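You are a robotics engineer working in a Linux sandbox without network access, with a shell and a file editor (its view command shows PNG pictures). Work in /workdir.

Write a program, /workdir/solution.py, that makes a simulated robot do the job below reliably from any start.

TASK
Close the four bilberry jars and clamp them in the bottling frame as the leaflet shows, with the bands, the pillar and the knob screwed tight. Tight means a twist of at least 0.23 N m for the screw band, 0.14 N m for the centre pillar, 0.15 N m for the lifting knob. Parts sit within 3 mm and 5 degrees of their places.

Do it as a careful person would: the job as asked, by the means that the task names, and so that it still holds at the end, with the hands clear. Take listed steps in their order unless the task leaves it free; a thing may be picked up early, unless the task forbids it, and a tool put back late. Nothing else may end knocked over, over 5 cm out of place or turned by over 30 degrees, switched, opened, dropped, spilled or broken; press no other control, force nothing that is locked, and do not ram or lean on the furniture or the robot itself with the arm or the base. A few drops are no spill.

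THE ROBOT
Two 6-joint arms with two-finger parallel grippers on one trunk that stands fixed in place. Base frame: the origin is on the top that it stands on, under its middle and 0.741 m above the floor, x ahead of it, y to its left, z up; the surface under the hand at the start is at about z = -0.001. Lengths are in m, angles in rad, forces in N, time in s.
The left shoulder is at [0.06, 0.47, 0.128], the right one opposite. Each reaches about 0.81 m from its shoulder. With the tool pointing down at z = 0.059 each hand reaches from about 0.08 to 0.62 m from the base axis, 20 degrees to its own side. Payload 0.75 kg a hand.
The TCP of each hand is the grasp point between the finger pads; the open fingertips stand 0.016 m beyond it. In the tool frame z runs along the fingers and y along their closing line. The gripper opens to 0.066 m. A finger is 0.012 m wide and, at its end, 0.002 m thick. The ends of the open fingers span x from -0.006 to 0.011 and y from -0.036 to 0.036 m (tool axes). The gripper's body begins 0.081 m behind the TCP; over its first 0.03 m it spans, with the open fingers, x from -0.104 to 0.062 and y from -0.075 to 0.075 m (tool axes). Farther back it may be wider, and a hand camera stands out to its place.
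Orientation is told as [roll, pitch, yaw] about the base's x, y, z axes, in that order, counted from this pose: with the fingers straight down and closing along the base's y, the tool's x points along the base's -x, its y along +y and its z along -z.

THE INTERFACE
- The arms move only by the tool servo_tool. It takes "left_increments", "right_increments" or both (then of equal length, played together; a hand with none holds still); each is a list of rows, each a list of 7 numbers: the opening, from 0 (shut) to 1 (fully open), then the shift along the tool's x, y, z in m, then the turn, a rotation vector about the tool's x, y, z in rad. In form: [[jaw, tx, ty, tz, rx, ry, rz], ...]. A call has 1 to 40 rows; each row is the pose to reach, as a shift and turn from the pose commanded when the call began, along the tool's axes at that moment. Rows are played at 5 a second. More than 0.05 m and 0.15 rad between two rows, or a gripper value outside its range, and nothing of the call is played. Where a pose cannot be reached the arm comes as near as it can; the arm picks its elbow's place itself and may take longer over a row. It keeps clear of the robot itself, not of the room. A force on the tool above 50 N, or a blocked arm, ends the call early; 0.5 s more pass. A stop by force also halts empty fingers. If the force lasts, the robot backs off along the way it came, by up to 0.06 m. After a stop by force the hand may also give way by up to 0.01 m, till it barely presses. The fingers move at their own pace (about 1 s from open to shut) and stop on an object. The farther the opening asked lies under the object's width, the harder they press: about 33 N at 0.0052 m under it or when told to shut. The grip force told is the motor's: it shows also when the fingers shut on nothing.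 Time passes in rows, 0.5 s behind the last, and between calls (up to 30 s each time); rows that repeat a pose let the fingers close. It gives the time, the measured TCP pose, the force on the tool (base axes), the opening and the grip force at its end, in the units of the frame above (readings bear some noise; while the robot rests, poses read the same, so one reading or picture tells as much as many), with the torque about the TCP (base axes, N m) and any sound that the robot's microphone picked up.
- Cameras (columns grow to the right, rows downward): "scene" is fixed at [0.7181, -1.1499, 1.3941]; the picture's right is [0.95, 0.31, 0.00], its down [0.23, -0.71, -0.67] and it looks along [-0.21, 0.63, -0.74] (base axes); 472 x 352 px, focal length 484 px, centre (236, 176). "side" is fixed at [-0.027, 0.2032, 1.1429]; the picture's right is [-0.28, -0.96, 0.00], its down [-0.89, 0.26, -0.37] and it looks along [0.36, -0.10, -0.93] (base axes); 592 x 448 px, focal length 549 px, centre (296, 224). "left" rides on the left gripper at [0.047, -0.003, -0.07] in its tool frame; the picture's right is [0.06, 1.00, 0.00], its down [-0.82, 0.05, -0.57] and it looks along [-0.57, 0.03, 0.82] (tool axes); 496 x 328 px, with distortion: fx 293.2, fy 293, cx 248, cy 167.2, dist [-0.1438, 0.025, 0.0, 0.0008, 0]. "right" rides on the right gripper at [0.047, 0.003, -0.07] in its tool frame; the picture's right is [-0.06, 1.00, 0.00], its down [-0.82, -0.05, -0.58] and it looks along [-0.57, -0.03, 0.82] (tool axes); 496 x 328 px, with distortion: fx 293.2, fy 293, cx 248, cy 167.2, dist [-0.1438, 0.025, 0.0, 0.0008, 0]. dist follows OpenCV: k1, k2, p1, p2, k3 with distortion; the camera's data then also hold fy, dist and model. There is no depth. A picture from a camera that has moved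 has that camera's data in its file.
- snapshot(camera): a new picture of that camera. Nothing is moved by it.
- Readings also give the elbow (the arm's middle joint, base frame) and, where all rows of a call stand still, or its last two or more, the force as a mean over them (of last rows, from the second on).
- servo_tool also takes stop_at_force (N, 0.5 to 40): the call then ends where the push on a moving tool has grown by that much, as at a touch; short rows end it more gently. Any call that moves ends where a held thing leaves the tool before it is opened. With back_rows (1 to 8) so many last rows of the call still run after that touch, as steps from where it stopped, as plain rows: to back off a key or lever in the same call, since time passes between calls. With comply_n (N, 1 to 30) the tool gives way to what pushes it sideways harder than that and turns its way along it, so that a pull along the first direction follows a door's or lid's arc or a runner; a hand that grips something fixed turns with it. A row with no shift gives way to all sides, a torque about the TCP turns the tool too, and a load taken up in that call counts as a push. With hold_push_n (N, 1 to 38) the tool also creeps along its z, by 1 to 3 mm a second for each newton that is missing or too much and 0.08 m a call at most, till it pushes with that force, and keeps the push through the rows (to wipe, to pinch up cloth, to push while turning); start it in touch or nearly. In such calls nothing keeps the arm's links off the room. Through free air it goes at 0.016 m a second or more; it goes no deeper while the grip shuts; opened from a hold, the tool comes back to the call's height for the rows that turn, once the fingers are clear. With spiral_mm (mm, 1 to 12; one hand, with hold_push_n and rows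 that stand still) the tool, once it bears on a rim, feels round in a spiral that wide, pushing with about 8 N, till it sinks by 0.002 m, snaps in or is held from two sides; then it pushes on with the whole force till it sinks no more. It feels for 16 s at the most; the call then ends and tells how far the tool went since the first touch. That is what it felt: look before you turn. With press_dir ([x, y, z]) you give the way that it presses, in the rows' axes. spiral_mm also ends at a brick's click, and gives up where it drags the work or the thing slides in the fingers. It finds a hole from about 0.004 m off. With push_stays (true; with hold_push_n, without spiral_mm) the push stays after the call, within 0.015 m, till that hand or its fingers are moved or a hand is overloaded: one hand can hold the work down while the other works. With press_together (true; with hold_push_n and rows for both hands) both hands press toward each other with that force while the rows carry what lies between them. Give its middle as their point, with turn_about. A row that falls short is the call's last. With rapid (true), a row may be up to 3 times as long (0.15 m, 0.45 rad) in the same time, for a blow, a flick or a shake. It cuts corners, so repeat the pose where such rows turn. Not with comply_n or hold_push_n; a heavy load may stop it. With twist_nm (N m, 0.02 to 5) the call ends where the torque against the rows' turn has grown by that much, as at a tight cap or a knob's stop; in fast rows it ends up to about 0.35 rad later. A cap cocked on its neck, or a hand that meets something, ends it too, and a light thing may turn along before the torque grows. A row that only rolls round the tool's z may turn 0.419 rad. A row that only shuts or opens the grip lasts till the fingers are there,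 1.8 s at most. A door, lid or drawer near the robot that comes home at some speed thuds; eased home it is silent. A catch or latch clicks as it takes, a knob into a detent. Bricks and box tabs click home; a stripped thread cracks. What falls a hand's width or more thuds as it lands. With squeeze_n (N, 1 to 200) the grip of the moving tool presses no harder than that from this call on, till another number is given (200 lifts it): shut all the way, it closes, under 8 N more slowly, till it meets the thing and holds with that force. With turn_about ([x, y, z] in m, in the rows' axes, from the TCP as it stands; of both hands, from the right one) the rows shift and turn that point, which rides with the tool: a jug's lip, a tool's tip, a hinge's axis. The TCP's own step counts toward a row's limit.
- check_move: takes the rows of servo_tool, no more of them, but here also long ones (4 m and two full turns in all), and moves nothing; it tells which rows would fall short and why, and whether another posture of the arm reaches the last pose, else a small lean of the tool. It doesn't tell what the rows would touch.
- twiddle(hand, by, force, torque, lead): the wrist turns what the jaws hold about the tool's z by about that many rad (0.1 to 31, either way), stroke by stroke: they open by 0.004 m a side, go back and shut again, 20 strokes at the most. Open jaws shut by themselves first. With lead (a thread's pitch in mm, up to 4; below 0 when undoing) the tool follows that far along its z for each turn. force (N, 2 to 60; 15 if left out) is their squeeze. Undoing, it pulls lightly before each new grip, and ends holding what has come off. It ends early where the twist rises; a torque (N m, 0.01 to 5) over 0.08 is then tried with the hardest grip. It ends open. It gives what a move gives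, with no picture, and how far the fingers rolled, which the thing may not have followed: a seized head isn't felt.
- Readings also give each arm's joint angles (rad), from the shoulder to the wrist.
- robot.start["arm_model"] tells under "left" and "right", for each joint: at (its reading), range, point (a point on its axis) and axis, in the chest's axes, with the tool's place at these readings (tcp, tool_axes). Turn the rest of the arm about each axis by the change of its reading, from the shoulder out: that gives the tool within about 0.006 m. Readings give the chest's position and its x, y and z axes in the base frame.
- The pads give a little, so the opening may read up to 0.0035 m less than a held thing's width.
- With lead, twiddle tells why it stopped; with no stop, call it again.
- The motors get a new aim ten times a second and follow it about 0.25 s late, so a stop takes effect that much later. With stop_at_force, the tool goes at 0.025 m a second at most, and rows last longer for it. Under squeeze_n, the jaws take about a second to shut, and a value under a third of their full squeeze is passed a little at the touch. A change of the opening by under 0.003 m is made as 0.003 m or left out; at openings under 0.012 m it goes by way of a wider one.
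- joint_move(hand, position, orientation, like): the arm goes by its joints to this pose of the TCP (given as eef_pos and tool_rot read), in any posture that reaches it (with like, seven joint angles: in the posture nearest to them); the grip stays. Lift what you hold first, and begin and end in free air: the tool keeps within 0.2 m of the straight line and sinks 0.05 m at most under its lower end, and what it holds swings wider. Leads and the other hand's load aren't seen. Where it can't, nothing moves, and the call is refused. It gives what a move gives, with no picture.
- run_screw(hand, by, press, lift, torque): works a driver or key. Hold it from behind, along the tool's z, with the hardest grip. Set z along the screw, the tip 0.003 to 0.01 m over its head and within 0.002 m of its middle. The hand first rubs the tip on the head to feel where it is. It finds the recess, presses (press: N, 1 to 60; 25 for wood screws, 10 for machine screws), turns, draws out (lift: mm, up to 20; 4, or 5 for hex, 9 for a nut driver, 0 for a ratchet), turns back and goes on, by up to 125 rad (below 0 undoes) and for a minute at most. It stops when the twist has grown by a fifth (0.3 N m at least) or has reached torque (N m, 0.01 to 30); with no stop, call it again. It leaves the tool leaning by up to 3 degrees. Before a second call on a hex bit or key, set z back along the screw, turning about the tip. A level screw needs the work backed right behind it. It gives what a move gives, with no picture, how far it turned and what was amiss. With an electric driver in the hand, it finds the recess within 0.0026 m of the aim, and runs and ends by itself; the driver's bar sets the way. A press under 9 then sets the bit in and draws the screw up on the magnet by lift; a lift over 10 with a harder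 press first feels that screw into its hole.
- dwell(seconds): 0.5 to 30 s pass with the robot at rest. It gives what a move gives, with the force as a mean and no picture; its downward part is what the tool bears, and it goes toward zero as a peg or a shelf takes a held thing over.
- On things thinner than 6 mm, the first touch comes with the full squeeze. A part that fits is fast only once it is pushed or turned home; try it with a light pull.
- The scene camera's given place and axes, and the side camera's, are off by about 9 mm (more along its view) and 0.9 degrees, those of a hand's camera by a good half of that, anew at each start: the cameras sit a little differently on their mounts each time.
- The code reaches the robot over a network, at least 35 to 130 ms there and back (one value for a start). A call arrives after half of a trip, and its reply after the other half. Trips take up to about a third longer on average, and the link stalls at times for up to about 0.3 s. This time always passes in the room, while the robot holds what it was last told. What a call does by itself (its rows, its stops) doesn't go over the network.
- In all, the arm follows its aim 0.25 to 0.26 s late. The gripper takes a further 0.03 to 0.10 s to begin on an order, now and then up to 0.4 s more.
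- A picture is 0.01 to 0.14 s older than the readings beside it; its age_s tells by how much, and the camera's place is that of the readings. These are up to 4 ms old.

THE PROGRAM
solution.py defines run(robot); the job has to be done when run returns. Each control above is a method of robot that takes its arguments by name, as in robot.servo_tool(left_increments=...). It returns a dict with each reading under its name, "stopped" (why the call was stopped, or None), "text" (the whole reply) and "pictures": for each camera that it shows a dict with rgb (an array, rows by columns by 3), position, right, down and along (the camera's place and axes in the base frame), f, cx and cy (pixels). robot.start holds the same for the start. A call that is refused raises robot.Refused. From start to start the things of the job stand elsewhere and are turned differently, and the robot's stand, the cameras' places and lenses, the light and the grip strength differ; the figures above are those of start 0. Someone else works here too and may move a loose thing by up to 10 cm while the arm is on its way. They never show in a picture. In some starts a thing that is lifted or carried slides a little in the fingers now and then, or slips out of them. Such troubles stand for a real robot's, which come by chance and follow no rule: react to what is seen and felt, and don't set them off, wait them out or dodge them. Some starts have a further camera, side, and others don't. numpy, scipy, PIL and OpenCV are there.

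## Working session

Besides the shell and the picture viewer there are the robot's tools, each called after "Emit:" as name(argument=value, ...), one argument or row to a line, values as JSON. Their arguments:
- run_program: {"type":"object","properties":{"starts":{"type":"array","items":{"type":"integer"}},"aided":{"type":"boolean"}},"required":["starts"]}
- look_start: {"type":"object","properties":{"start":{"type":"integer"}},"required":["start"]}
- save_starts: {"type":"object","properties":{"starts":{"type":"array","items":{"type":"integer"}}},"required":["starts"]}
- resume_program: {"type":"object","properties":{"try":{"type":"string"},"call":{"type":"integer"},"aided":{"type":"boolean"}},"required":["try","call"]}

Start 0 reads:
time: 0.0
left_eef_pos: [0.3401, 0.0994, 0.2187]
left_tool_rot: [0.012, 0.009, -0.002]
left_wrist_force: [-0.7, 0.1, -0.5]
left_moment: [0.01, -0.03, 0.01]
left_gripper_width: 0.066
left_grasp_force: 0.2
left_joint angles: [0.923, 0.393, 0.0, 1.058, 0.0, 1.707, 0.92]
left_elbow: [0.1631, 0.3351, 0.3819]
right_eef_pos: [0.3002, -0.1882, 0.2915]
right_tool_rot: [-0.01, 0.007, 0.0]
right_wrist_force: [0.2, 0.3, 0.4]
right_moment: [0.01, -0.01, 0.0]
right_gripper_width: 0.066
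right_grasp_force: 0.1
right_joint angles: [0.866, 0.07, 0.0, 1.272, -0.002, 1.812, 0.864]
right_elbow: [0.112, -0.4091, 0.4233]
chest position: [-0.0, -0.0, 0.128]
chest axes: [[1.0, 0.0, 0.0], [0.0, 1.0, 0.0], [0.0, 0.0, 1.0]]
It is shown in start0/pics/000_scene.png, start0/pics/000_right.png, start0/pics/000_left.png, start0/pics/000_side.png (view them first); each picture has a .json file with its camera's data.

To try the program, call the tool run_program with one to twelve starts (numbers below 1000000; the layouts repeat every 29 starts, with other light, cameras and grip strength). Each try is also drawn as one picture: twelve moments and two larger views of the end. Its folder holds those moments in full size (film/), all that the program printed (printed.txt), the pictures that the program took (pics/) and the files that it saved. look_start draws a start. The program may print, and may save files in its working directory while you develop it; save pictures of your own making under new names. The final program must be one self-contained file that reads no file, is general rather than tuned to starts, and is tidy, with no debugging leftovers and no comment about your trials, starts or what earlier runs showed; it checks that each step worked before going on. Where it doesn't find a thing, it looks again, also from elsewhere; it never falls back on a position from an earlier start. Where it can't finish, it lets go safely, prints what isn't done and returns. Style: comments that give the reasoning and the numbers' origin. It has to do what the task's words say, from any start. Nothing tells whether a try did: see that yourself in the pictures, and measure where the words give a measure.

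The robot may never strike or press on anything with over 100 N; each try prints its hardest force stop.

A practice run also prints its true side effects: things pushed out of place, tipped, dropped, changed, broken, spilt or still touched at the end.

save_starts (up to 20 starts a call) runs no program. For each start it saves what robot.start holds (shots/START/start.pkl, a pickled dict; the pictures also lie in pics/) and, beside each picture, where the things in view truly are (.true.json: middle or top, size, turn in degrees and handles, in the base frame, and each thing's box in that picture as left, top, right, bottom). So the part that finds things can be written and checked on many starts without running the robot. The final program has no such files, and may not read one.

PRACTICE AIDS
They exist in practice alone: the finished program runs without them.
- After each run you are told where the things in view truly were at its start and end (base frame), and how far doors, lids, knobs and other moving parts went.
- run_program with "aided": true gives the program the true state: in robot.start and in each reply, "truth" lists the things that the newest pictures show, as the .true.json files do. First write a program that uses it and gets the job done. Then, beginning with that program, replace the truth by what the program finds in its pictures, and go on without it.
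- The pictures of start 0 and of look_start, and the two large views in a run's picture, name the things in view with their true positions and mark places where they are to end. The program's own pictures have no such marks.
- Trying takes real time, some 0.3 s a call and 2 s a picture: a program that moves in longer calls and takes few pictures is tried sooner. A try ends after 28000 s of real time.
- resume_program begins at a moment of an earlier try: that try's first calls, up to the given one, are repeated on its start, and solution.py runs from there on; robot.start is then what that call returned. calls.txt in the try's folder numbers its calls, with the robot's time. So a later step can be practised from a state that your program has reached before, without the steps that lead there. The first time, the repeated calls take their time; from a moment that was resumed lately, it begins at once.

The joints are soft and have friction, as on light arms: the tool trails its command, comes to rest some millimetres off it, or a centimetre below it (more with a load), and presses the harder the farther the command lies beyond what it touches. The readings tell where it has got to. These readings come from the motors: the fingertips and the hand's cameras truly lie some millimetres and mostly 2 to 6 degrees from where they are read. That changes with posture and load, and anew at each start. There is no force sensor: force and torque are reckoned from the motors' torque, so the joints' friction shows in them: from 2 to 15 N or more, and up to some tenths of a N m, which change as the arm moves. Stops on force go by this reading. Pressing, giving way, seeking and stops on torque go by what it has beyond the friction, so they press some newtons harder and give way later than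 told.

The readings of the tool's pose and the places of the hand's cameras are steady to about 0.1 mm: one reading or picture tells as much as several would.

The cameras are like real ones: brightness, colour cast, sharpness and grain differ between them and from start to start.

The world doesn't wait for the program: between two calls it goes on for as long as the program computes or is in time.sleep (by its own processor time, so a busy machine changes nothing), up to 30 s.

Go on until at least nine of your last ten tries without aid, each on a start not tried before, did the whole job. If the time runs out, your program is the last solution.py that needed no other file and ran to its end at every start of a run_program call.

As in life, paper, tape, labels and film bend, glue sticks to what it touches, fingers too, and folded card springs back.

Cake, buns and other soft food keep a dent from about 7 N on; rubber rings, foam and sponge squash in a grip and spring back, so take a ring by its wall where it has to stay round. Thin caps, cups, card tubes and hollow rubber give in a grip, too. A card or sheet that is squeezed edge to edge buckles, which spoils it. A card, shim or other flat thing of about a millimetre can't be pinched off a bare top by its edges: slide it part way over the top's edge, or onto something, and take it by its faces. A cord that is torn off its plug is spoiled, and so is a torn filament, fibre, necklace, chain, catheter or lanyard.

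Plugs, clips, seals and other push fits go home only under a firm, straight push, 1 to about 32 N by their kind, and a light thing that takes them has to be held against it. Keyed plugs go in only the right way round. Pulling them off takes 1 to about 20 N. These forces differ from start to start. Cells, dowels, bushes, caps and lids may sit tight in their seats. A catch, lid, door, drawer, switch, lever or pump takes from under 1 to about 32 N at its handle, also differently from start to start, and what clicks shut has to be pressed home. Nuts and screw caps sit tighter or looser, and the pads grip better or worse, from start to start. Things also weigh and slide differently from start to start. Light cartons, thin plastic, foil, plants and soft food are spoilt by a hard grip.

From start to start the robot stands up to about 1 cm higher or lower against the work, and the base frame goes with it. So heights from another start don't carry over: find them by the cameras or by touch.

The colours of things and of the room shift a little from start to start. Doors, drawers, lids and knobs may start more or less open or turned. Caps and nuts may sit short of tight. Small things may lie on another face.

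```bash
cd /workdir; ls -laR . | head -50; cat start0/pics/*.json; nproc; free -g; python3 -c "import cv2, scipy, numpy; print(cv2.__version__, scipy.__version__, numpy.__version__)"
```

```text
.:
total 16
drwxr-xr-x  4 agent agent 4096 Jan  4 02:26 .
drwxr-xr-x 22 root  root  4096 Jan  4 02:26 ..
drwxr-xr-x  2 agent agent 4096 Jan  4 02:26 pics
drwxr-xr-x  3 agent agent 4096 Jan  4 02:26 start0

./pics:
total 8
drwxr-xr-x 2 agent agent 4096 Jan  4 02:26 .
drwxr-xr-x 4 agent agent 4096 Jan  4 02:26 ..

./start0:
total 12
drwxr-xr-x 3 agent agent 4096 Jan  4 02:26 .
drwxr-xr-x 4 agent agent 4096 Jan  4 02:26 ..
drwxr-xr-x 2 agent agent 4096 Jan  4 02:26 pics

./start0/pics:
total 1224
drwxr-xr-x 2 agent agent   4096 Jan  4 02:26 .
drwxr-xr-x 3 agent agent   4096 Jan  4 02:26 ..
-rw-r--r-- 1 agent agent    267 Jan  1  1970 000_left.json
-rw-r--r-- 1 agent agent 246135 Jan  1  1970 000_left.png
-rw-r--r-- 1 agent agent    275 Jan  1  1970 000_right.json
-rw-r--r-- 1 agent agent 244153 Jan  1  1970 000_right.png
-rw-r--r-- 1 agent agent    198 Jan  1  1970 000_scene.json
-rw-r--r-- 1 agent agent 274536 Jan  1  1970 000_scene.png
-rw-r--r-- 1 agent agent    198 Jan  1  1970 000_side.json
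-rw-r--r-- 1 agent agent 453909 Jan  1  1970 000_side.png
{"position": [0.2946, 0.0961, 0.2893], "right": [-0.06, 0.9982, 0.0133], "down": [0.822, 0.0418, 0.568], "along": [0.5663, 0.0451, -0.823], "f": 293.2, "cx": 248.0, "cy": 167.2, "fy": 293.0, "dist": [-0.1438, 0.025, 0.0, 0.0008, 0], "model": "radial", "age_s": 0.051}{"position": [0.2534, -0.1836, 0.3603], "right": [0.0572, 0.9983, -0.0099], "down": [0.8203, -0.0413, 0.5705], "along": [0.5691, -0.0407, -0.8213], "f": 293.2, "cx": 248.0, "cy": 167.2, "fy": 293.0, "dist": [-0.1438, 0.025, 0.0, 0.0008, 0], "model": "radial", "age_s": 0.051}{"position": [0.7181, -1.1499, 1.3941], "right": [0.9509, 0.3095, 0.0], "down": [0.2305, -0.7082, -0.6673], "along": [-0.2065, 0.6346, -0.7448], "f": 483.6, "cx": 236.0, "cy": 176.0, "age_s": 0.071}{"position": [-0.027, 0.2032, 1.1429], "right": [-0.2753, -0.9614, 0.0], "down": [-0.8921, 0.2555, -0.3726], "along": [0.3582, -0.1026, -0.928], "f": 548.7, "cx": 296.0, "cy": 224.0, "age_s": 0.066}2
               total        used        free      shared  buff/cache   available
Mem:               3           0           3           0           0           3
Swap:              0           0           0
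4.12.0 1.16.1 2.3.5
```

View /workdir/start0/pics/000_scene.png

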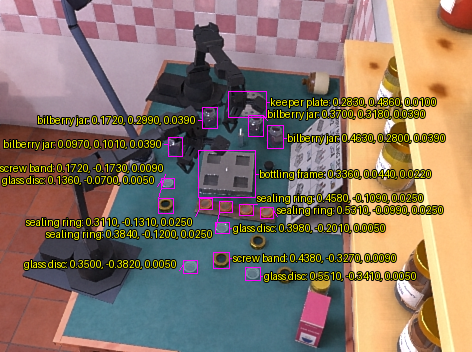

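View /workdir/start0/pics/000_side.png

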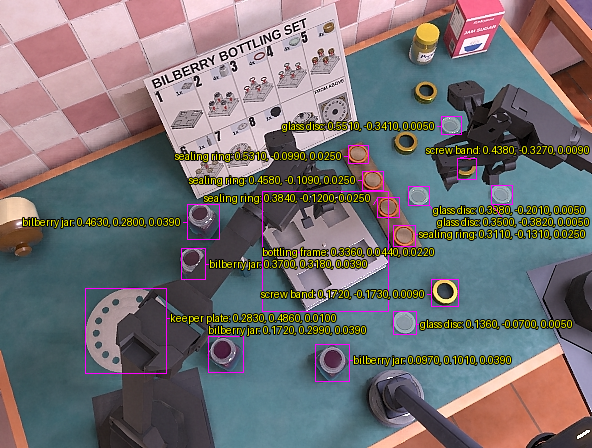

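View /workdir/start0/pics/000_left.png

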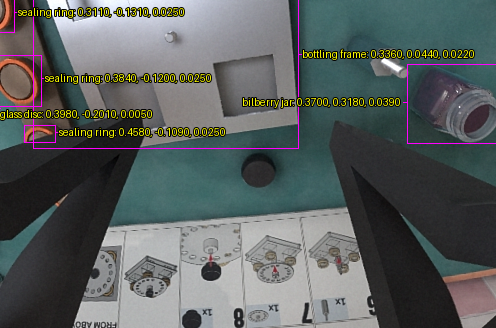

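View /workdir/start0/pics/000_right.png

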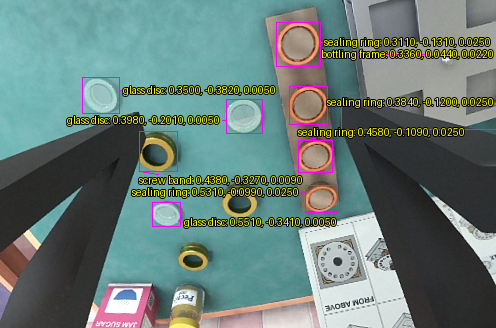

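Emit:
save_starts(
  starts=[0,1,2,3,4,5,6,7,8,9,10,11,12,13,14,15,16,17,18,19],
)

```text
shots/0: start.pkl, pics/000_scene.true.json, pics/000_right.true.json, pics/000_left.true.json, pics/000_side.true.json
shots/1: start.pkl, pics/000_scene.true.json, pics/000_right.true.json, pics/000_left.true.json, pics/000_side.true.json
shots/2: start.pkl, pics/000_scene.true.json, pics/000_right.true.json, pics/000_left.true.json, pics/000_side.true.json
shots/3: start.pkl, pics/000_scene.true.json, pics/000_right.true.json, pics/000_left.true.json, pics/000_side.true.json
shots/4: start.pkl, pics/000_scene.true.json, pics/000_right.true.json, pics/000_left.true.json, pics/000_side.true.json
shots/5: start.pkl, pics/000_scene.true.json, pics/000_right.true.json, pics/000_left.true.json, pics/000_side.true.json
shots/6: start.pkl, pics/000_scene.true.json, pics/000_right.true.json, pics/000_left.true.json, pics/000_side.true.json
shots/7: start.pkl, pics/000_scene.true.json, pics/000_right.true.json, pics/000_left.true.json, pics/000_side.true.json
shots/8: start.pkl, pics/000_scene.true.json, pics/000_right.true.json, pics/000_left.true.json, pics/000_side.true.json
shots/9: start.pkl, pics/000_scene.true.json, pics/000_right.true.json, pics/000_left.true.json, pics/000_side.true.json
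shots/10: start.pkl, pics/000_scene.true.json, pics/000_right.true.json, pics/000_left.true.json, pics/000_side.true.json
shots/11: start.pkl, pics/000_scene.true.json, pics/000_right.true.json, pics/000_left.true.json, pics/000_side.true.json
shots/12: start.pkl, pics/000_scene.true.json, pics/000_right.true.json, pics/000_left.true.json, pics/000_side.true.json
shots/13: start.pkl, pics/000_scene.true.json, pics/000_right.true.json, pics/000_left.true.json, pics/000_side.true.json
shots/14: start.pkl, pics/000_scene.true.json, pics/000_right.true.json, pics/000_left.true.json, pics/000_side.true.json
shots/15: start.pkl, pics/000_scene.true.json, pics/000_right.true.json, pics/000_left.true.json, pics/000_side.true.json
shots/16: start.pkl, pics/000_scene.true.json, pics/000_right.true.json, pics/000_left.true.json, pics/000_side.true.json
shots/17: start.pkl, pics/000_scene.true.json, pics/000_right.true.json, pics/000_left.true.json, pics/000_side.true.json
shots/18: start.pkl, pics/000_scene.true.json, pics/000_right.true.json, pics/000_left.true.json, pics/000_side.true.json
shots/19: start.pkl, pics/000_scene.true.json, pics/000_right.true.json, pics/000_left.true.json, pics/000_side.true.json
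```

Emit:
save_starts(
  starts=[20,21,22,23,24,25,26,27,28,29,30,31,32,33,34,35,36,37,38,39],
)

```text
shots/20: start.pkl, pics/000_scene.true.json, pics/000_right.true.json, pics/000_left.true.json, pics/000_side.true.json
shots/21: start.pkl, pics/000_scene.true.json, pics/000_right.true.json, pics/000_left.true.json, pics/000_side.true.json
shots/22: start.pkl, pics/000_scene.true.json, pics/000_right.true.json, pics/000_left.true.json, pics/000_side.true.json
shots/23: start.pkl, pics/000_scene.true.json, pics/000_right.true.json, pics/000_left.true.json, pics/000_side.true.json
shots/24: start.pkl, pics/000_scene.true.json, pics/000_right.true.json, pics/000_left.true.json, pics/000_side.true.json
shots/25: start.pkl, pics/000_scene.true.json, pics/000_right.true.json, pics/000_left.true.json, pics/000_side.true.json
shots/26: start.pkl, pics/000_scene.true.json, pics/000_right.true.json, pics/000_left.true.json, pics/000_side.true.json
shots/27: start.pkl, pics/000_scene.true.json, pics/000_right.true.json, pics/000_left.true.json, pics/000_side.true.json
shots/28: start.pkl, pics/000_scene.true.json, pics/000_right.true.json, pics/000_left.true.json, pics/000_side.true.json
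shots/29: start.pkl, pics/000_scene.true.json, pics/000_right.true.json, pics/000_left.true.json, pics/000_side.true.json
shots/30: start.pkl, pics/000_scene.true.json, pics/000_right.true.json, pics/000_left.true.json, pics/000_side.true.json
shots/31: start.pkl, pics/000_scene.true.json, pics/000_right.true.json, pics/000_left.true.json, pics/000_side.true.json
shots/32: start.pkl, pics/000_scene.true.json, pics/000_right.true.json, pics/000_left.true.json, pics/000_side.true.json
shots/33: start.pkl, pics/000_scene.true.json, pics/000_right.true.json, pics/000_left.true.json, pics/000_side.true.json
shots/34: start.pkl, pics/000_scene.true.json, pics/000_right.true.json, pics/000_left.true.json, pics/000_side.true.json
shots/35: start.pkl, pics/000_scene.true.json, pics/000_right.true.json, pics/000_left.true.json, pics/000_side.true.json
shots/36: start.pkl, pics/000_scene.true.json, pics/000_right.true.json, pics/000_left.true.json, pics/000_side.true.json
shots/37: start.pkl, pics/000_scene.true.json, pics/000_right.true.json, pics/000_left.true.json, pics/000_side.true.json
shots/38: start.pkl, pics/000_scene.true.json, pics/000_right.true.json, pics/000_left.true.json, pics/000_side.true.json
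shots/39: start.pkl, pics/000_scene.true.json, pics/000_right.true.json, pics/000_left.true.json, pics/000_side.true.json
```

```bash
cd /workdir; ls shots/0/pics; for c in scene side left right; do echo $c; cat shots/0/pics/000_$c.true.json; echo; done; python3 -c "
import pickle
d=pickle.load(open('shots/0/start.pkl','rb'))
for k,v in d.items():
    if k!='pictures': print(k,':',v)
for k,v in d['pictures'].items():
    print(k,{a:(b if a!='rgb' else b.shape) for a,b in v.items()})
"
```

```text
000_left.json
000_left.png
000_left.true.json
000_right.json
000_right.png
000_right.true.json
000_scene.json
000_scene.png
000_scene.true.json
000_side.json
000_side.png
000_side.true.json
scene
{"time_s": 0.0, "things": [{"name": "bottling frame", "centre": [0.336, 0.044, 0.022], "size": [0.2, 0.2, 0.046], "yaw": -77.0, "tilt": 0, "foot_top_z": [-0.001, 0.045], "box": [198, 150, 255, 197]}, {"name": "bilberry jar", "centre": [0.097, 0.101, 0.039], "size": [0.052, 0.052, 0.081], "yaw": -65.0, "tilt": 0, "foot_top_z": [-0.001, 0.08], "box": [168, 137, 182, 156]}, {"name": "sealing ring", "centre": [0.311, -0.131, 0.025], "size": [0.047, 0.047, 0.004], "yaw": -82.0, "tilt": 0, "foot_top_z": [0.023, 0.027], "box": [199, 198, 212, 209]}, {"name": "glass disc", "centre": [0.398, -0.201, 0.005], "size": [0.046, 0.046, 0.012], "yaw": -79.0, "tilt": 0, "foot_top_z": [-0.001, 0.011], "box": [215, 222, 229, 233]}, {"name": "bilberry jar", "centre": [0.37, 0.318, 0.039], "size": [0.052, 0.052, 0.081], "yaw": 172.0, "tilt": 0, "foot_top_z": [-0.001, 0.08], "box": [248, 115, 263, 136]}, {"name": "sealing ring", "centre": [0.384, -0.12, 0.025], "size": [0.047, 0.047, 0.004], "yaw": -82.0, "tilt": 0, "foot_top_z": [0.023, 0.027], "box": [219, 201, 232, 212]}, {"name": "glass disc", "centre":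 [0.136, -0.07, 0.005], "size": [0.046, 0.046, 0.012], "yaw": -42.0, "tilt": 0, "foot_top_z": [-0.001, 0.011], "box": [161, 178, 174, 188]}, {"name": "bilberry jar", "centre": [0.463, 0.28, 0.039], "size": [0.052, 0.052, 0.081], "yaw": -136.0, "tilt": 0, "foot_top_z": [-0.001, 0.08], "box": [267, 125, 283, 148]}, {"name": "sealing ring", "centre": [0.458, -0.109, 0.025], "size": [0.047, 0.047, 0.004], "yaw": -82.0, "tilt": 0, "foot_top_z": [0.023, 0.027], "box": [239, 204, 253, 215]}, {"name": "glass disc", "centre": [0.35, -0.382, 0.005], "size": [0.046, 0.046, 0.012], "yaw": -72.0, "tilt": 0, "foot_top_z": [-0.001, 0.011], "box": [183, 260, 197, 273]}, {"name": "bilberry jar", "centre": [0.172, 0.299, 0.039], "size": [0.052, 0.052, 0.081], "yaw": -47.0, "tilt": 0, "foot_top_z": [-0.001, 0.08], "box": [202, 107, 217, 128]}, {"name": "sealing ring", "centre": [0.531, -0.099, 0.025], "size": [0.047, 0.047, 0.004], "yaw": -82.0, "tilt": 0, "foot_top_z": [0.023, 0.027], "box": [260, 207, 273, 218]}, {"name": "glass disc", "centre": [0.551, -0.341, 0.005], "size": [0.046, 0.046, 0.012], "yaw": -145.0, "tilt": 0, "foot_top_z": [-0.001, 0.011], "box": [245, 267, 260, 280]}, {"name": "keeper plate", "centre": [0.283, 0.486, 0.01], "size": [0.176, 0.176, 0.022], "yaw": 81.0, "tilt": 0, "foot_top_z": [-0.001, 0.021], "box": [228, 91, 266, 117]}, {"name": "screw band", "centre": [0.438, -0.327, 0.009], "size": [0.053, 0.053, 0.02], "yaw": 119.0, "tilt": 0, "foot_top_z": [-0.001, 0.019], "box": [213, 252, 229, 268]}, {"name": "screw band", "centre": [0.172, -0.173, 0.009], "size": [0.053, 0.053, 0.02], "yaw": -28.0, "tilt": 0, "foot_top_z": [-0.001, 0.019], "box": [158, 198, 173, 213]}]}
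side
{"time_s": 0.0, "things": [{"name": "bottling frame", "centre": [0.336, 0.044, 0.022], "size": [0.2, 0.2, 0.046], "yaw": -77.0, "tilt": 0, "foot_top_z": [-0.001, 0.045], "box": [262, 191, 388, 311]}, {"name": "bilberry jar", "centre": [0.097, 0.101, 0.039], "size": [0.052, 0.052, 0.081], "yaw": -65.0, "tilt": 0, "foot_top_z": [-0.001, 0.08], "box": [315, 344, 349, 381]}, {"name": "sealing ring", "centre": [0.311, -0.131, 0.025], "size": [0.047, 0.047, 0.004], "yaw": -82.0, "tilt": 0, "foot_top_z": [0.023, 0.027], "box": [393, 225, 415, 246]}, {"name": "glass disc", "centre": [0.398, -0.201, 0.005], "size": [0.046, 0.046, 0.012], "yaw": -79.0, "tilt": 0, "foot_top_z": [-0.001, 0.011], "box": [408, 186, 429, 205]}, {"name": "bilberry jar", "centre": [0.37, 0.318, 0.039], "size": [0.052, 0.052, 0.081], "yaw": 172.0, "tilt": 0, "foot_top_z": [-0.001, 0.08], "box": [181, 248, 205, 279]}, {"name": "sealing ring", "centre": [0.384, -0.12, 0.025], "size": [0.047, 0.047, 0.004], "yaw": -82.0, "tilt": 0, "foot_top_z": [0.023, 0.027], "box": [377, 197, 399, 217]}, {"name": "glass disc", "centre": [0.136, -0.07, 0.005], "size": [0.046, 0.046, 0.012], "yaw": -42.0, "tilt": 0, "foot_top_z": [-0.001, 0.011], "box": [393, 311, 416, 334]}, {"name": "bilberry jar", "centre": [0.463, 0.28, 0.039], "size": [0.052, 0.052, 0.081], "yaw": -136.0, "tilt": 0, "foot_top_z": [-0.001, 0.08], "box": [187, 204, 219, 239]}, {"name": "sealing ring", "centre": [0.458, -0.109, 0.025], "size": [0.047, 0.047, 0.004], "yaw": -82.0, "tilt": 0, "foot_top_z": [0.023, 0.027], "box": [362, 171, 383, 190]}, {"name": "glass disc", "centre": [0.35, -0.382, 0.005], "size": [0.046, 0.046, 0.012], "yaw": -72.0, "tilt": 0, "foot_top_z": [-0.001, 0.011], "box": [491, 185, 512, 204]}, {"name": "bilberry jar", "centre":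 [0.172, 0.299, 0.039], "size": [0.052, 0.052, 0.081], "yaw": -47.0, "tilt": 0, "foot_top_z": [-0.001, 0.08], "box": [208, 336, 243, 372]}, {"name": "sealing ring", "centre": [0.531, -0.099, 0.025], "size": [0.047, 0.047, 0.004], "yaw": -82.0, "tilt": 0, "foot_top_z": [0.023, 0.027], "box": [348, 145, 368, 163]}, {"name": "glass disc", "centre": [0.551, -0.341, 0.005], "size": [0.046, 0.046, 0.012], "yaw": -145.0, "tilt": 0, "foot_top_z": [-0.001, 0.011], "box": [441, 116, 461, 134]}, {"name": "keeper plate", "centre": [0.283, 0.486, 0.01], "size": [0.176, 0.176, 0.022], "yaw": 81.0, "tilt": 0, "foot_top_z": [-0.001, 0.021], "box": [85, 288, 166, 373]}, {"name": "screw band", "centre": [0.438, -0.327, 0.009], "size": [0.053, 0.053, 0.02], "yaw": 119.0, "tilt": 0, "foot_top_z": [-0.001, 0.019], "box": [457, 158, 476, 179]}, {"name": "screw band", "centre": [0.172, -0.173, 0.009], "size": [0.053, 0.053, 0.02], "yaw": -28.0, "tilt": 0, "foot_top_z": [-0.001, 0.019], "box": [431, 279, 458, 306]}]}
left
{"time_s": 0.0, "things": [{"name": "bottling frame", "centre": [0.336, 0.044, 0.022], "size": [0.2, 0.2, 0.046], "yaw": -77.0, "tilt": 0, "foot_top_z": [-0.001, 0.045], "box": [33, -20, 298, 148]}, {"name": "bilberry jar", "centre": [0.097, 0.101, 0.039], "size": [0.052, 0.052, 0.081], "yaw": -65.0, "tilt": 0, "foot_top_z": [-0.001, 0.08]}, {"name": "sealing ring", "centre": [0.311, -0.131, 0.025], "size": [0.047, 0.047, 0.004], "yaw": -82.0, "tilt": 0, "foot_top_z": [0.023, 0.027], "box": [-11, -3, 14, 32]}, {"name": "glass disc", "centre": [0.398, -0.201, 0.005], "size": [0.046, 0.046, 0.012], "yaw": -79.0, "tilt": 0, "foot_top_z": [-0.001, 0.011], "box": [-17, 83, -12, 104]}, {"name": "bilberry jar", "centre": [0.37, 0.318, 0.039], "size": [0.052, 0.052, 0.081], "yaw": 172.0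, "tilt": 0, "foot_top_z": [-0.001, 0.08], "box": [407, 64, 501, 143]}, {"name": "sealing ring", "centre": [0.384, -0.12, 0.025], "size": [0.047, 0.047, 0.004], "yaw": -82.0, "tilt": 0, "foot_top_z": [0.023, 0.027], "box": [-7, 55, 41, 106]}, {"name": "glass disc", "centre": [0.136, -0.07, 0.005], "size": [0.046, 0.046, 0.012], "yaw": -42.0, "tilt": 0, "foot_top_z": [-0.001, 0.011]}, {"name": "bilberry jar", "centre": [0.463, 0.28, 0.039], "size": [0.052, 0.052, 0.081], "yaw": -136.0, "tilt": 0, "foot_top_z": [-0.001, 0.08]}, {"name": "sealing ring", "centre": [0.458, -0.109, 0.025], "size": [0.047, 0.047, 0.004], "yaw": -82.0, "tilt": 0, "foot_top_z": [0.023, 0.027], "box": [24, 125, 55, 142]}, {"name": "glass disc", "centre": [0.35, -0.382, 0.005], "size": [0.046, 0.046, 0.012], "yaw": -72.0, "tilt": 0, "foot_top_z": [-0.001, 0.011]}, {"name": "bilberry jar", "centre": [0.172, 0.299, 0.039], "size": [0.052, 0.052, 0.081], "yaw": -47.0, "tilt": 0, "foot_top_z": [-0.001, 0.08]}, {"name": "sealing ring", "centre": [0.531, -0.099, 0.025], "size": [0.047, 0.047, 0.004], "yaw": -82.0, "tilt": 0, "foot_top_z": [0.023, 0.027]}, {"name": "glass disc", "centre": [0.551, -0.341, 0.005], "size": [0.046, 0.046, 0.012], "yaw": -145.0, "tilt": 0, "foot_top_z": [-0.001, 0.011]}, {"name": "keeper plate", "centre": [0.283, 0.486, 0.01], "size": [0.176, 0.176, 0.022], "yaw": 81.0, "tilt": 0, "foot_top_z": [-0.001, 0.021]}, {"name": "screw band", "centre": [0.438, -0.327, 0.009], "size": [0.053, 0.053, 0.02], "yaw": 119.0, "tilt": 0, "foot_top_z": [-0.001, 0.019]}, {"name": "screw band", "centre": [0.172, -0.173, 0.009], "size": [0.053, 0.053, 0.02], "yaw": -28.0, "tilt": 0, "foot_top_z": [-0.001, 0.019]}]}
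right
{"time_s": 0.0, "things": [{"name": "bottling frame", "centre": [0.336, 0.044, 0.022], "size": [0.2, 0.2, 0.046], "yaw": -77.0, "tilt": 0, "foot_top_z": [-0.001, 0.045], "box": [341, -18, 515, 129]}, {"name": "bilberry jar", "centre": [0.097, 0.101, 0.039], "size": [0.052, 0.052, 0.081], "yaw": -65.0, "tilt": 0, "foot_top_z": [-0.001, 0.08]}, {"name": "sealing ring", "centre": [0.311, -0.131, 0.025], "size": [0.047, 0.047, 0.004], "yaw": -82.0, "tilt": 0, "foot_top_z": [0.023, 0.027], "box": [276, 22, 320, 66]}, {"name": "glass disc", "centre": [0.398, -0.201, 0.005], "size": [0.046, 0.046, 0.012], "yaw": -79.0, "tilt": 0, "foot_top_z": [-0.001, 0.011], "box": [226, 99, 262, 133]}, {"name": "bilberry jar", "centre": [0.37, 0.318, 0.039], "size": [0.052, 0.052, 0.081], "yaw": 172.0, "tilt": 0, "foot_top_z": [-0.001, 0.08]}, {"name": "sealing ring", "centre": [0.384, -0.12, 0.025], "size": [0.047, 0.047, 0.004], "yaw": -82.0, "tilt": 0, "foot_top_z": [0.023, 0.027], "box": [289, 86, 327, 124]}, {"name": "glass disc", "centre": [0.136, -0.07, 0.005], "size": [0.046, 0.046, 0.012], "yaw": -42.0, "tilt": 0, "foot_top_z": [-0.001, 0.011]}, {"name": "bilberry jar", "centre": [0.463, 0.28, 0.039], "size": [0.052, 0.052, 0.081], "yaw": -136.0, "tilt": 0, "foot_top_z": [-0.001, 0.08]}, {"name": "sealing ring", "centre": [0.458, -0.109, 0.025], "size": [0.047, 0.047, 0.004], "yaw": -82.0, "tilt": 0, "foot_top_z": [0.023, 0.027], "box": [298, 140, 332, 172]}, {"name": "glass disc", "centre": [0.35, -0.382, 0.005], "size": [0.046, 0.046, 0.012], "yaw": -72.0, "tilt": 0, "foot_top_z": [-0.001, 0.011], "box": [82, 77, 119, 113]}, {"name": "bilberry jar", "centre": [0.172, 0.299, 0.039], "size": [0.052, 0.052, 0.081], "yaw": -47.0, "tilt": 0, "foot_top_z": [-0.001, 0.08]}, {"name":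 "sealing ring", "centre": [0.531, -0.099, 0.025], "size": [0.047, 0.047, 0.004], "yaw": -82.0, "tilt": 0, "foot_top_z": [0.023, 0.027], "box": [305, 185, 337, 212]}, {"name": "glass disc", "centre": [0.551, -0.341, 0.005], "size": [0.046, 0.046, 0.012], "yaw": -145.0, "tilt": 0, "foot_top_z": [-0.001, 0.011], "box": [152, 202, 180, 226]}, {"name": "keeper plate", "centre": [0.283, 0.486, 0.01], "size": [0.176, 0.176, 0.022], "yaw": 81.0, "tilt": 0, "foot_top_z": [-0.001, 0.021]}, {"name": "screw band", "centre": [0.438, -0.327, 0.009], "size": [0.053, 0.053, 0.02], "yaw": 119.0, "tilt": 0, "foot_top_z": [-0.001, 0.019], "box": [139, 131, 177, 171]}, {"name": "screw band", "centre": [0.172, -0.173, 0.009], "size": [0.053, 0.053, 0.02], "yaw": -28.0, "tilt": 0, "foot_top_z": [-0.001, 0.019]}]}
stopped : None
text : time: 0.0
left_eef_pos: [0.3401, 0.0994, 0.2187]
left_tool_rot: [0.012, 0.009, -0.002]
left_wrist_force: [-0.7, 0.1, -0.5]
left_moment: [0.01, -0.03, 0.01]
left_gripper_width: 0.066
left_grasp_force: 0.2
left_joint angles: [0.923, 0.393, 0.0, 1.058, 0.0, 1.707, 0.92]
left_elbow: [0.1631, 0.3351, 0.3819]
right_eef_pos: [0.3002, -0.1882, 0.2915]
right_tool_rot: [-0.01, 0.007, 0.0]
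right_wrist_force: [0.2, 0.3, 0.4]
right_moment: [0.01, -0.01, 0.0]
right_gripper_width: 0.066
right_grasp_force: 0.1
right_joint angles: [0.866, 0.07, 0.0, 1.272, -0.002, 1.812, 0.864]
right_elbow: [0.112, -0.4091, 0.4233]
chest position: [-0.0, -0.0, 0.128]
chest axes: [[1.0, 0.0, 0.0], [0.0, 1.0, 0.0], [0.0, 0.0, 1.0]]
time : 0.0
left_eef_pos : [0.3401, 0.0994, 0.2187]
left_tool_rot : [0.012, 0.009, -0.002]
left_wrist_force : [-0.7, 0.1, -0.5]
left_moment : [0.01, -0.03, 0.01]
left_gripper_width : 0.066
left_grasp_force : 0.2
left_joint angles : [0.923, 0.393, 0.0, 1.058, 0.0, 1.707, 0.92]
left_elbow : [0.1631, 0.3351, 0.3819]
right_eef_pos : [0.3002, -0.1882, 0.2915]
right_tool_rot : [-0.01, 0.007, 0.0]
right_wrist_force : [0.2, 0.3, 0.4]
right_moment : [0.01, -0.01, 0.0]
right_gripper_width : 0.066
right_grasp_force : 0.1
right_joint angles : [0.866, 0.07, 0.0, 1.272, -0.002, 1.812, 0.864]
right_elbow : [0.112, -0.4091, 0.4233]
chest position : [-0.0, -0.0, 0.128]
chest axes : [[1.0, 0.0, 0.0], [0.0, 1.0, 0.0], [0.0, 0.0, 1.0]]
arm_model : {'left': {'at': [0.9231, 0.39305, 0.0, 1.05749, 0.0007, 1.70711, 0.92049], 'range': [[-3.05433, 3.05433], [-1.81514, 1.22173], [0.0, 0.0], [0.03491, 3.10669], [-3.05433, 3.05433], [-1.8326, 2.19911], [-3.05433, 3.05433]], 'point': [[0.06, 0.47, -0.048], [0.06, 0.47, 0.0], [0.06, 0.47, 0.0], [0.1625, 0.3345, 0.2544], [0.2823, 0.1762, 0.2784], [0.3422, 0.097, 0.2904], [0.3411, 0.0983, 0.1856]], 'axis': [[0.0, 0.0, -1.0], [0.7975, 0.6033, 0.0], [0.0, 0.0, 0.0], [0.7975, 0.6033, 0.0], [-0.599, 0.7917, -0.12], [0.7976, 0.6032, -0.0007], [0.0103, -0.0124, 0.9999]], 'slides': [False, False, False, False, False, False, False], 'tcp': [0.3402, 0.0995, 0.0907], 'tool_axes': [[-1.0, 0.002, 0.0095], [0.0021, 0.9999, 0.0123], [-0.0095, 0.0124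, -0.9999]]}, 'right': {'at': [0.86516, 0.07034, 0.0, 1.272, -0.00087, 1.8113, 0.86394], 'range': [[-3.05433, 3.05433], [-1.81514, 1.22173], [0.0, 0.0], [0.03491, 3.10669], [-3.05433, 3.05433], [-1.8326, 2.19911], [-3.05433, 3.05433]], 'point': [[0.06, -0.47, -0.048], [0.06, -0.47, 0.0], [0.06, -0.47, 0.0], [0.1122, -0.4087, 0.2951], [0.2385, -0.2605, 0.3404], [0.3017, -0.1863, 0.3631], [0.301, -0.1873, 0.2583]], 'axis': [[0.0, 0.0, 1.0], [-0.7612, 0.6485, 0.0], [0.0, 0.0, 0.0], [-0.7612, 0.6485, 0.0], [0.6317, 0.7414, 0.2266], [-0.7611, 0.6487, -0.0009], [-0.0071, -0.0097, -0.9999]], 'slides': [False, False, False, False, False, False, False], 'tcp': [0.3004, -0.1883, 0.1633], 'tool_axes': [[-1.0, -0.0002, 0.0063], [-0.0003, 1.0, -0.0097], [-0.0063, -0.0097, -0.9999]]}}
scene {'position': array([ 0.7181, -1.1499,  1.3941]), 'right': array([0.9509, 0.3095, 0.    ]), 'down': array([ 0.2305, -0.7082, -0.6673]), 'along': array([-0.2065,  0.6346, -0.7448]), 'f': 483.6, 'cx': 236.0, 'cy': 176.0, 'age_s': 0.071, 'rgb': (352, 472, 3)}
right {'position': array([ 0.2534, -0.1836,  0.3603]), 'right': array([ 0.0572,  0.9983, -0.0099]), 'down': array([ 0.8203, -0.0413,  0.5705]), 'along': array([ 0.5691, -0.0407, -0.8213]), 'f': 293.2, 'cx': 248.0, 'cy': 167.2, 'fy': 293.0, 'dist': array([-0.1438,  0.025 ,  0.    ,  0.0008,  0.    ]), 'model': 'radial', 'age_s': 0.051, 'rgb': (328, 496, 3)}
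left {'position': array([0.2946, 0.0961, 0.2893]), 'right': array([-0.06  ,  0.9982,  0.0133]), 'down': array([0.822 , 0.0418, 0.568 ]), 'along': array([ 0.5663,  0.0451, -0.823 ]), 'f': 293.2, 'cx': 248.0, 'cy': 167.2, 'fy': 293.0, 'dist': array([-0.1438,  0.025 ,  0.    ,  0.0008,  0.    ]), 'model': 'radial', 'age_s': 0.051, 'rgb': (328, 496, 3)}
side {'position': array([-0.027 ,  0.2032,  1.1429]), 'right': array([-0.2753, -0.9614,  0.    ]), 'down': array([-0.8921,  0.2555, -0.3726]), 'along': array([ 0.3582, -0.1026, -0.928 ]), 'f': 548.7, 'cx': 296.0, 'cy': 224.0, 'age_s': 0.066, 'rgb': (448, 592, 3)}
```

```bash
cd /workdir; mkdir -p tmp; cat > mont.py <<'E'
import sys, cv2, numpy as np
def mont(files, out, cols=2, scale=1.0, crop=None):
    ims=[]
    for f in files:
        im=cv2.imread(f) if isinstance(f,str) else f
        if im is None: continue
        if crop: im=im[crop[1]:crop[3],crop[0]:crop[2]]
        im=cv2.resize(im,None,fx=scale,fy=scale,interpolation=cv2.INTER_CUBIC if scale>1 else cv2.INTER_AREA)
        if isinstance(f,str): cv2.putText(im,f[-28:],(3,12),0,0.4,(0,255,255),1)
        ims.append(im)
    h=max(i.shape[0] for i in ims); w=max(i.shape[1] for i in ims)
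    rows=(len(ims)+cols-1)//cols
    M=np.zeros((rows*h,cols*w,3),np.uint8)
    for k,i in enumerate(ims):
        M[k//cols*h:k//cols*h+i.shape[0],k%cols*w:k%cols*w+i.shape[1]]=i
    cv2.imwrite(out,M)
if __name__=='__main__':
    mont(sys.argv[4:],sys.argv[1],int(sys.argv[2]),float(sys.argv[3]))
E
python3 mont.py tmp/a.png 1 3 shots/0/pics/000_side.png; python3 mont.py tmp/b.png 3 1 shots/{1,2,3,4,5,6,7,8,9}/pics/000_side.png;  python3 mont.py tmp/c.png 4 1 shots/{0,1,2,3,4,5,6,7,8,9,10,11}/pics/000_scene.png; ls shots/*/pics/000_side.png | wc -l
```

```text
40
```

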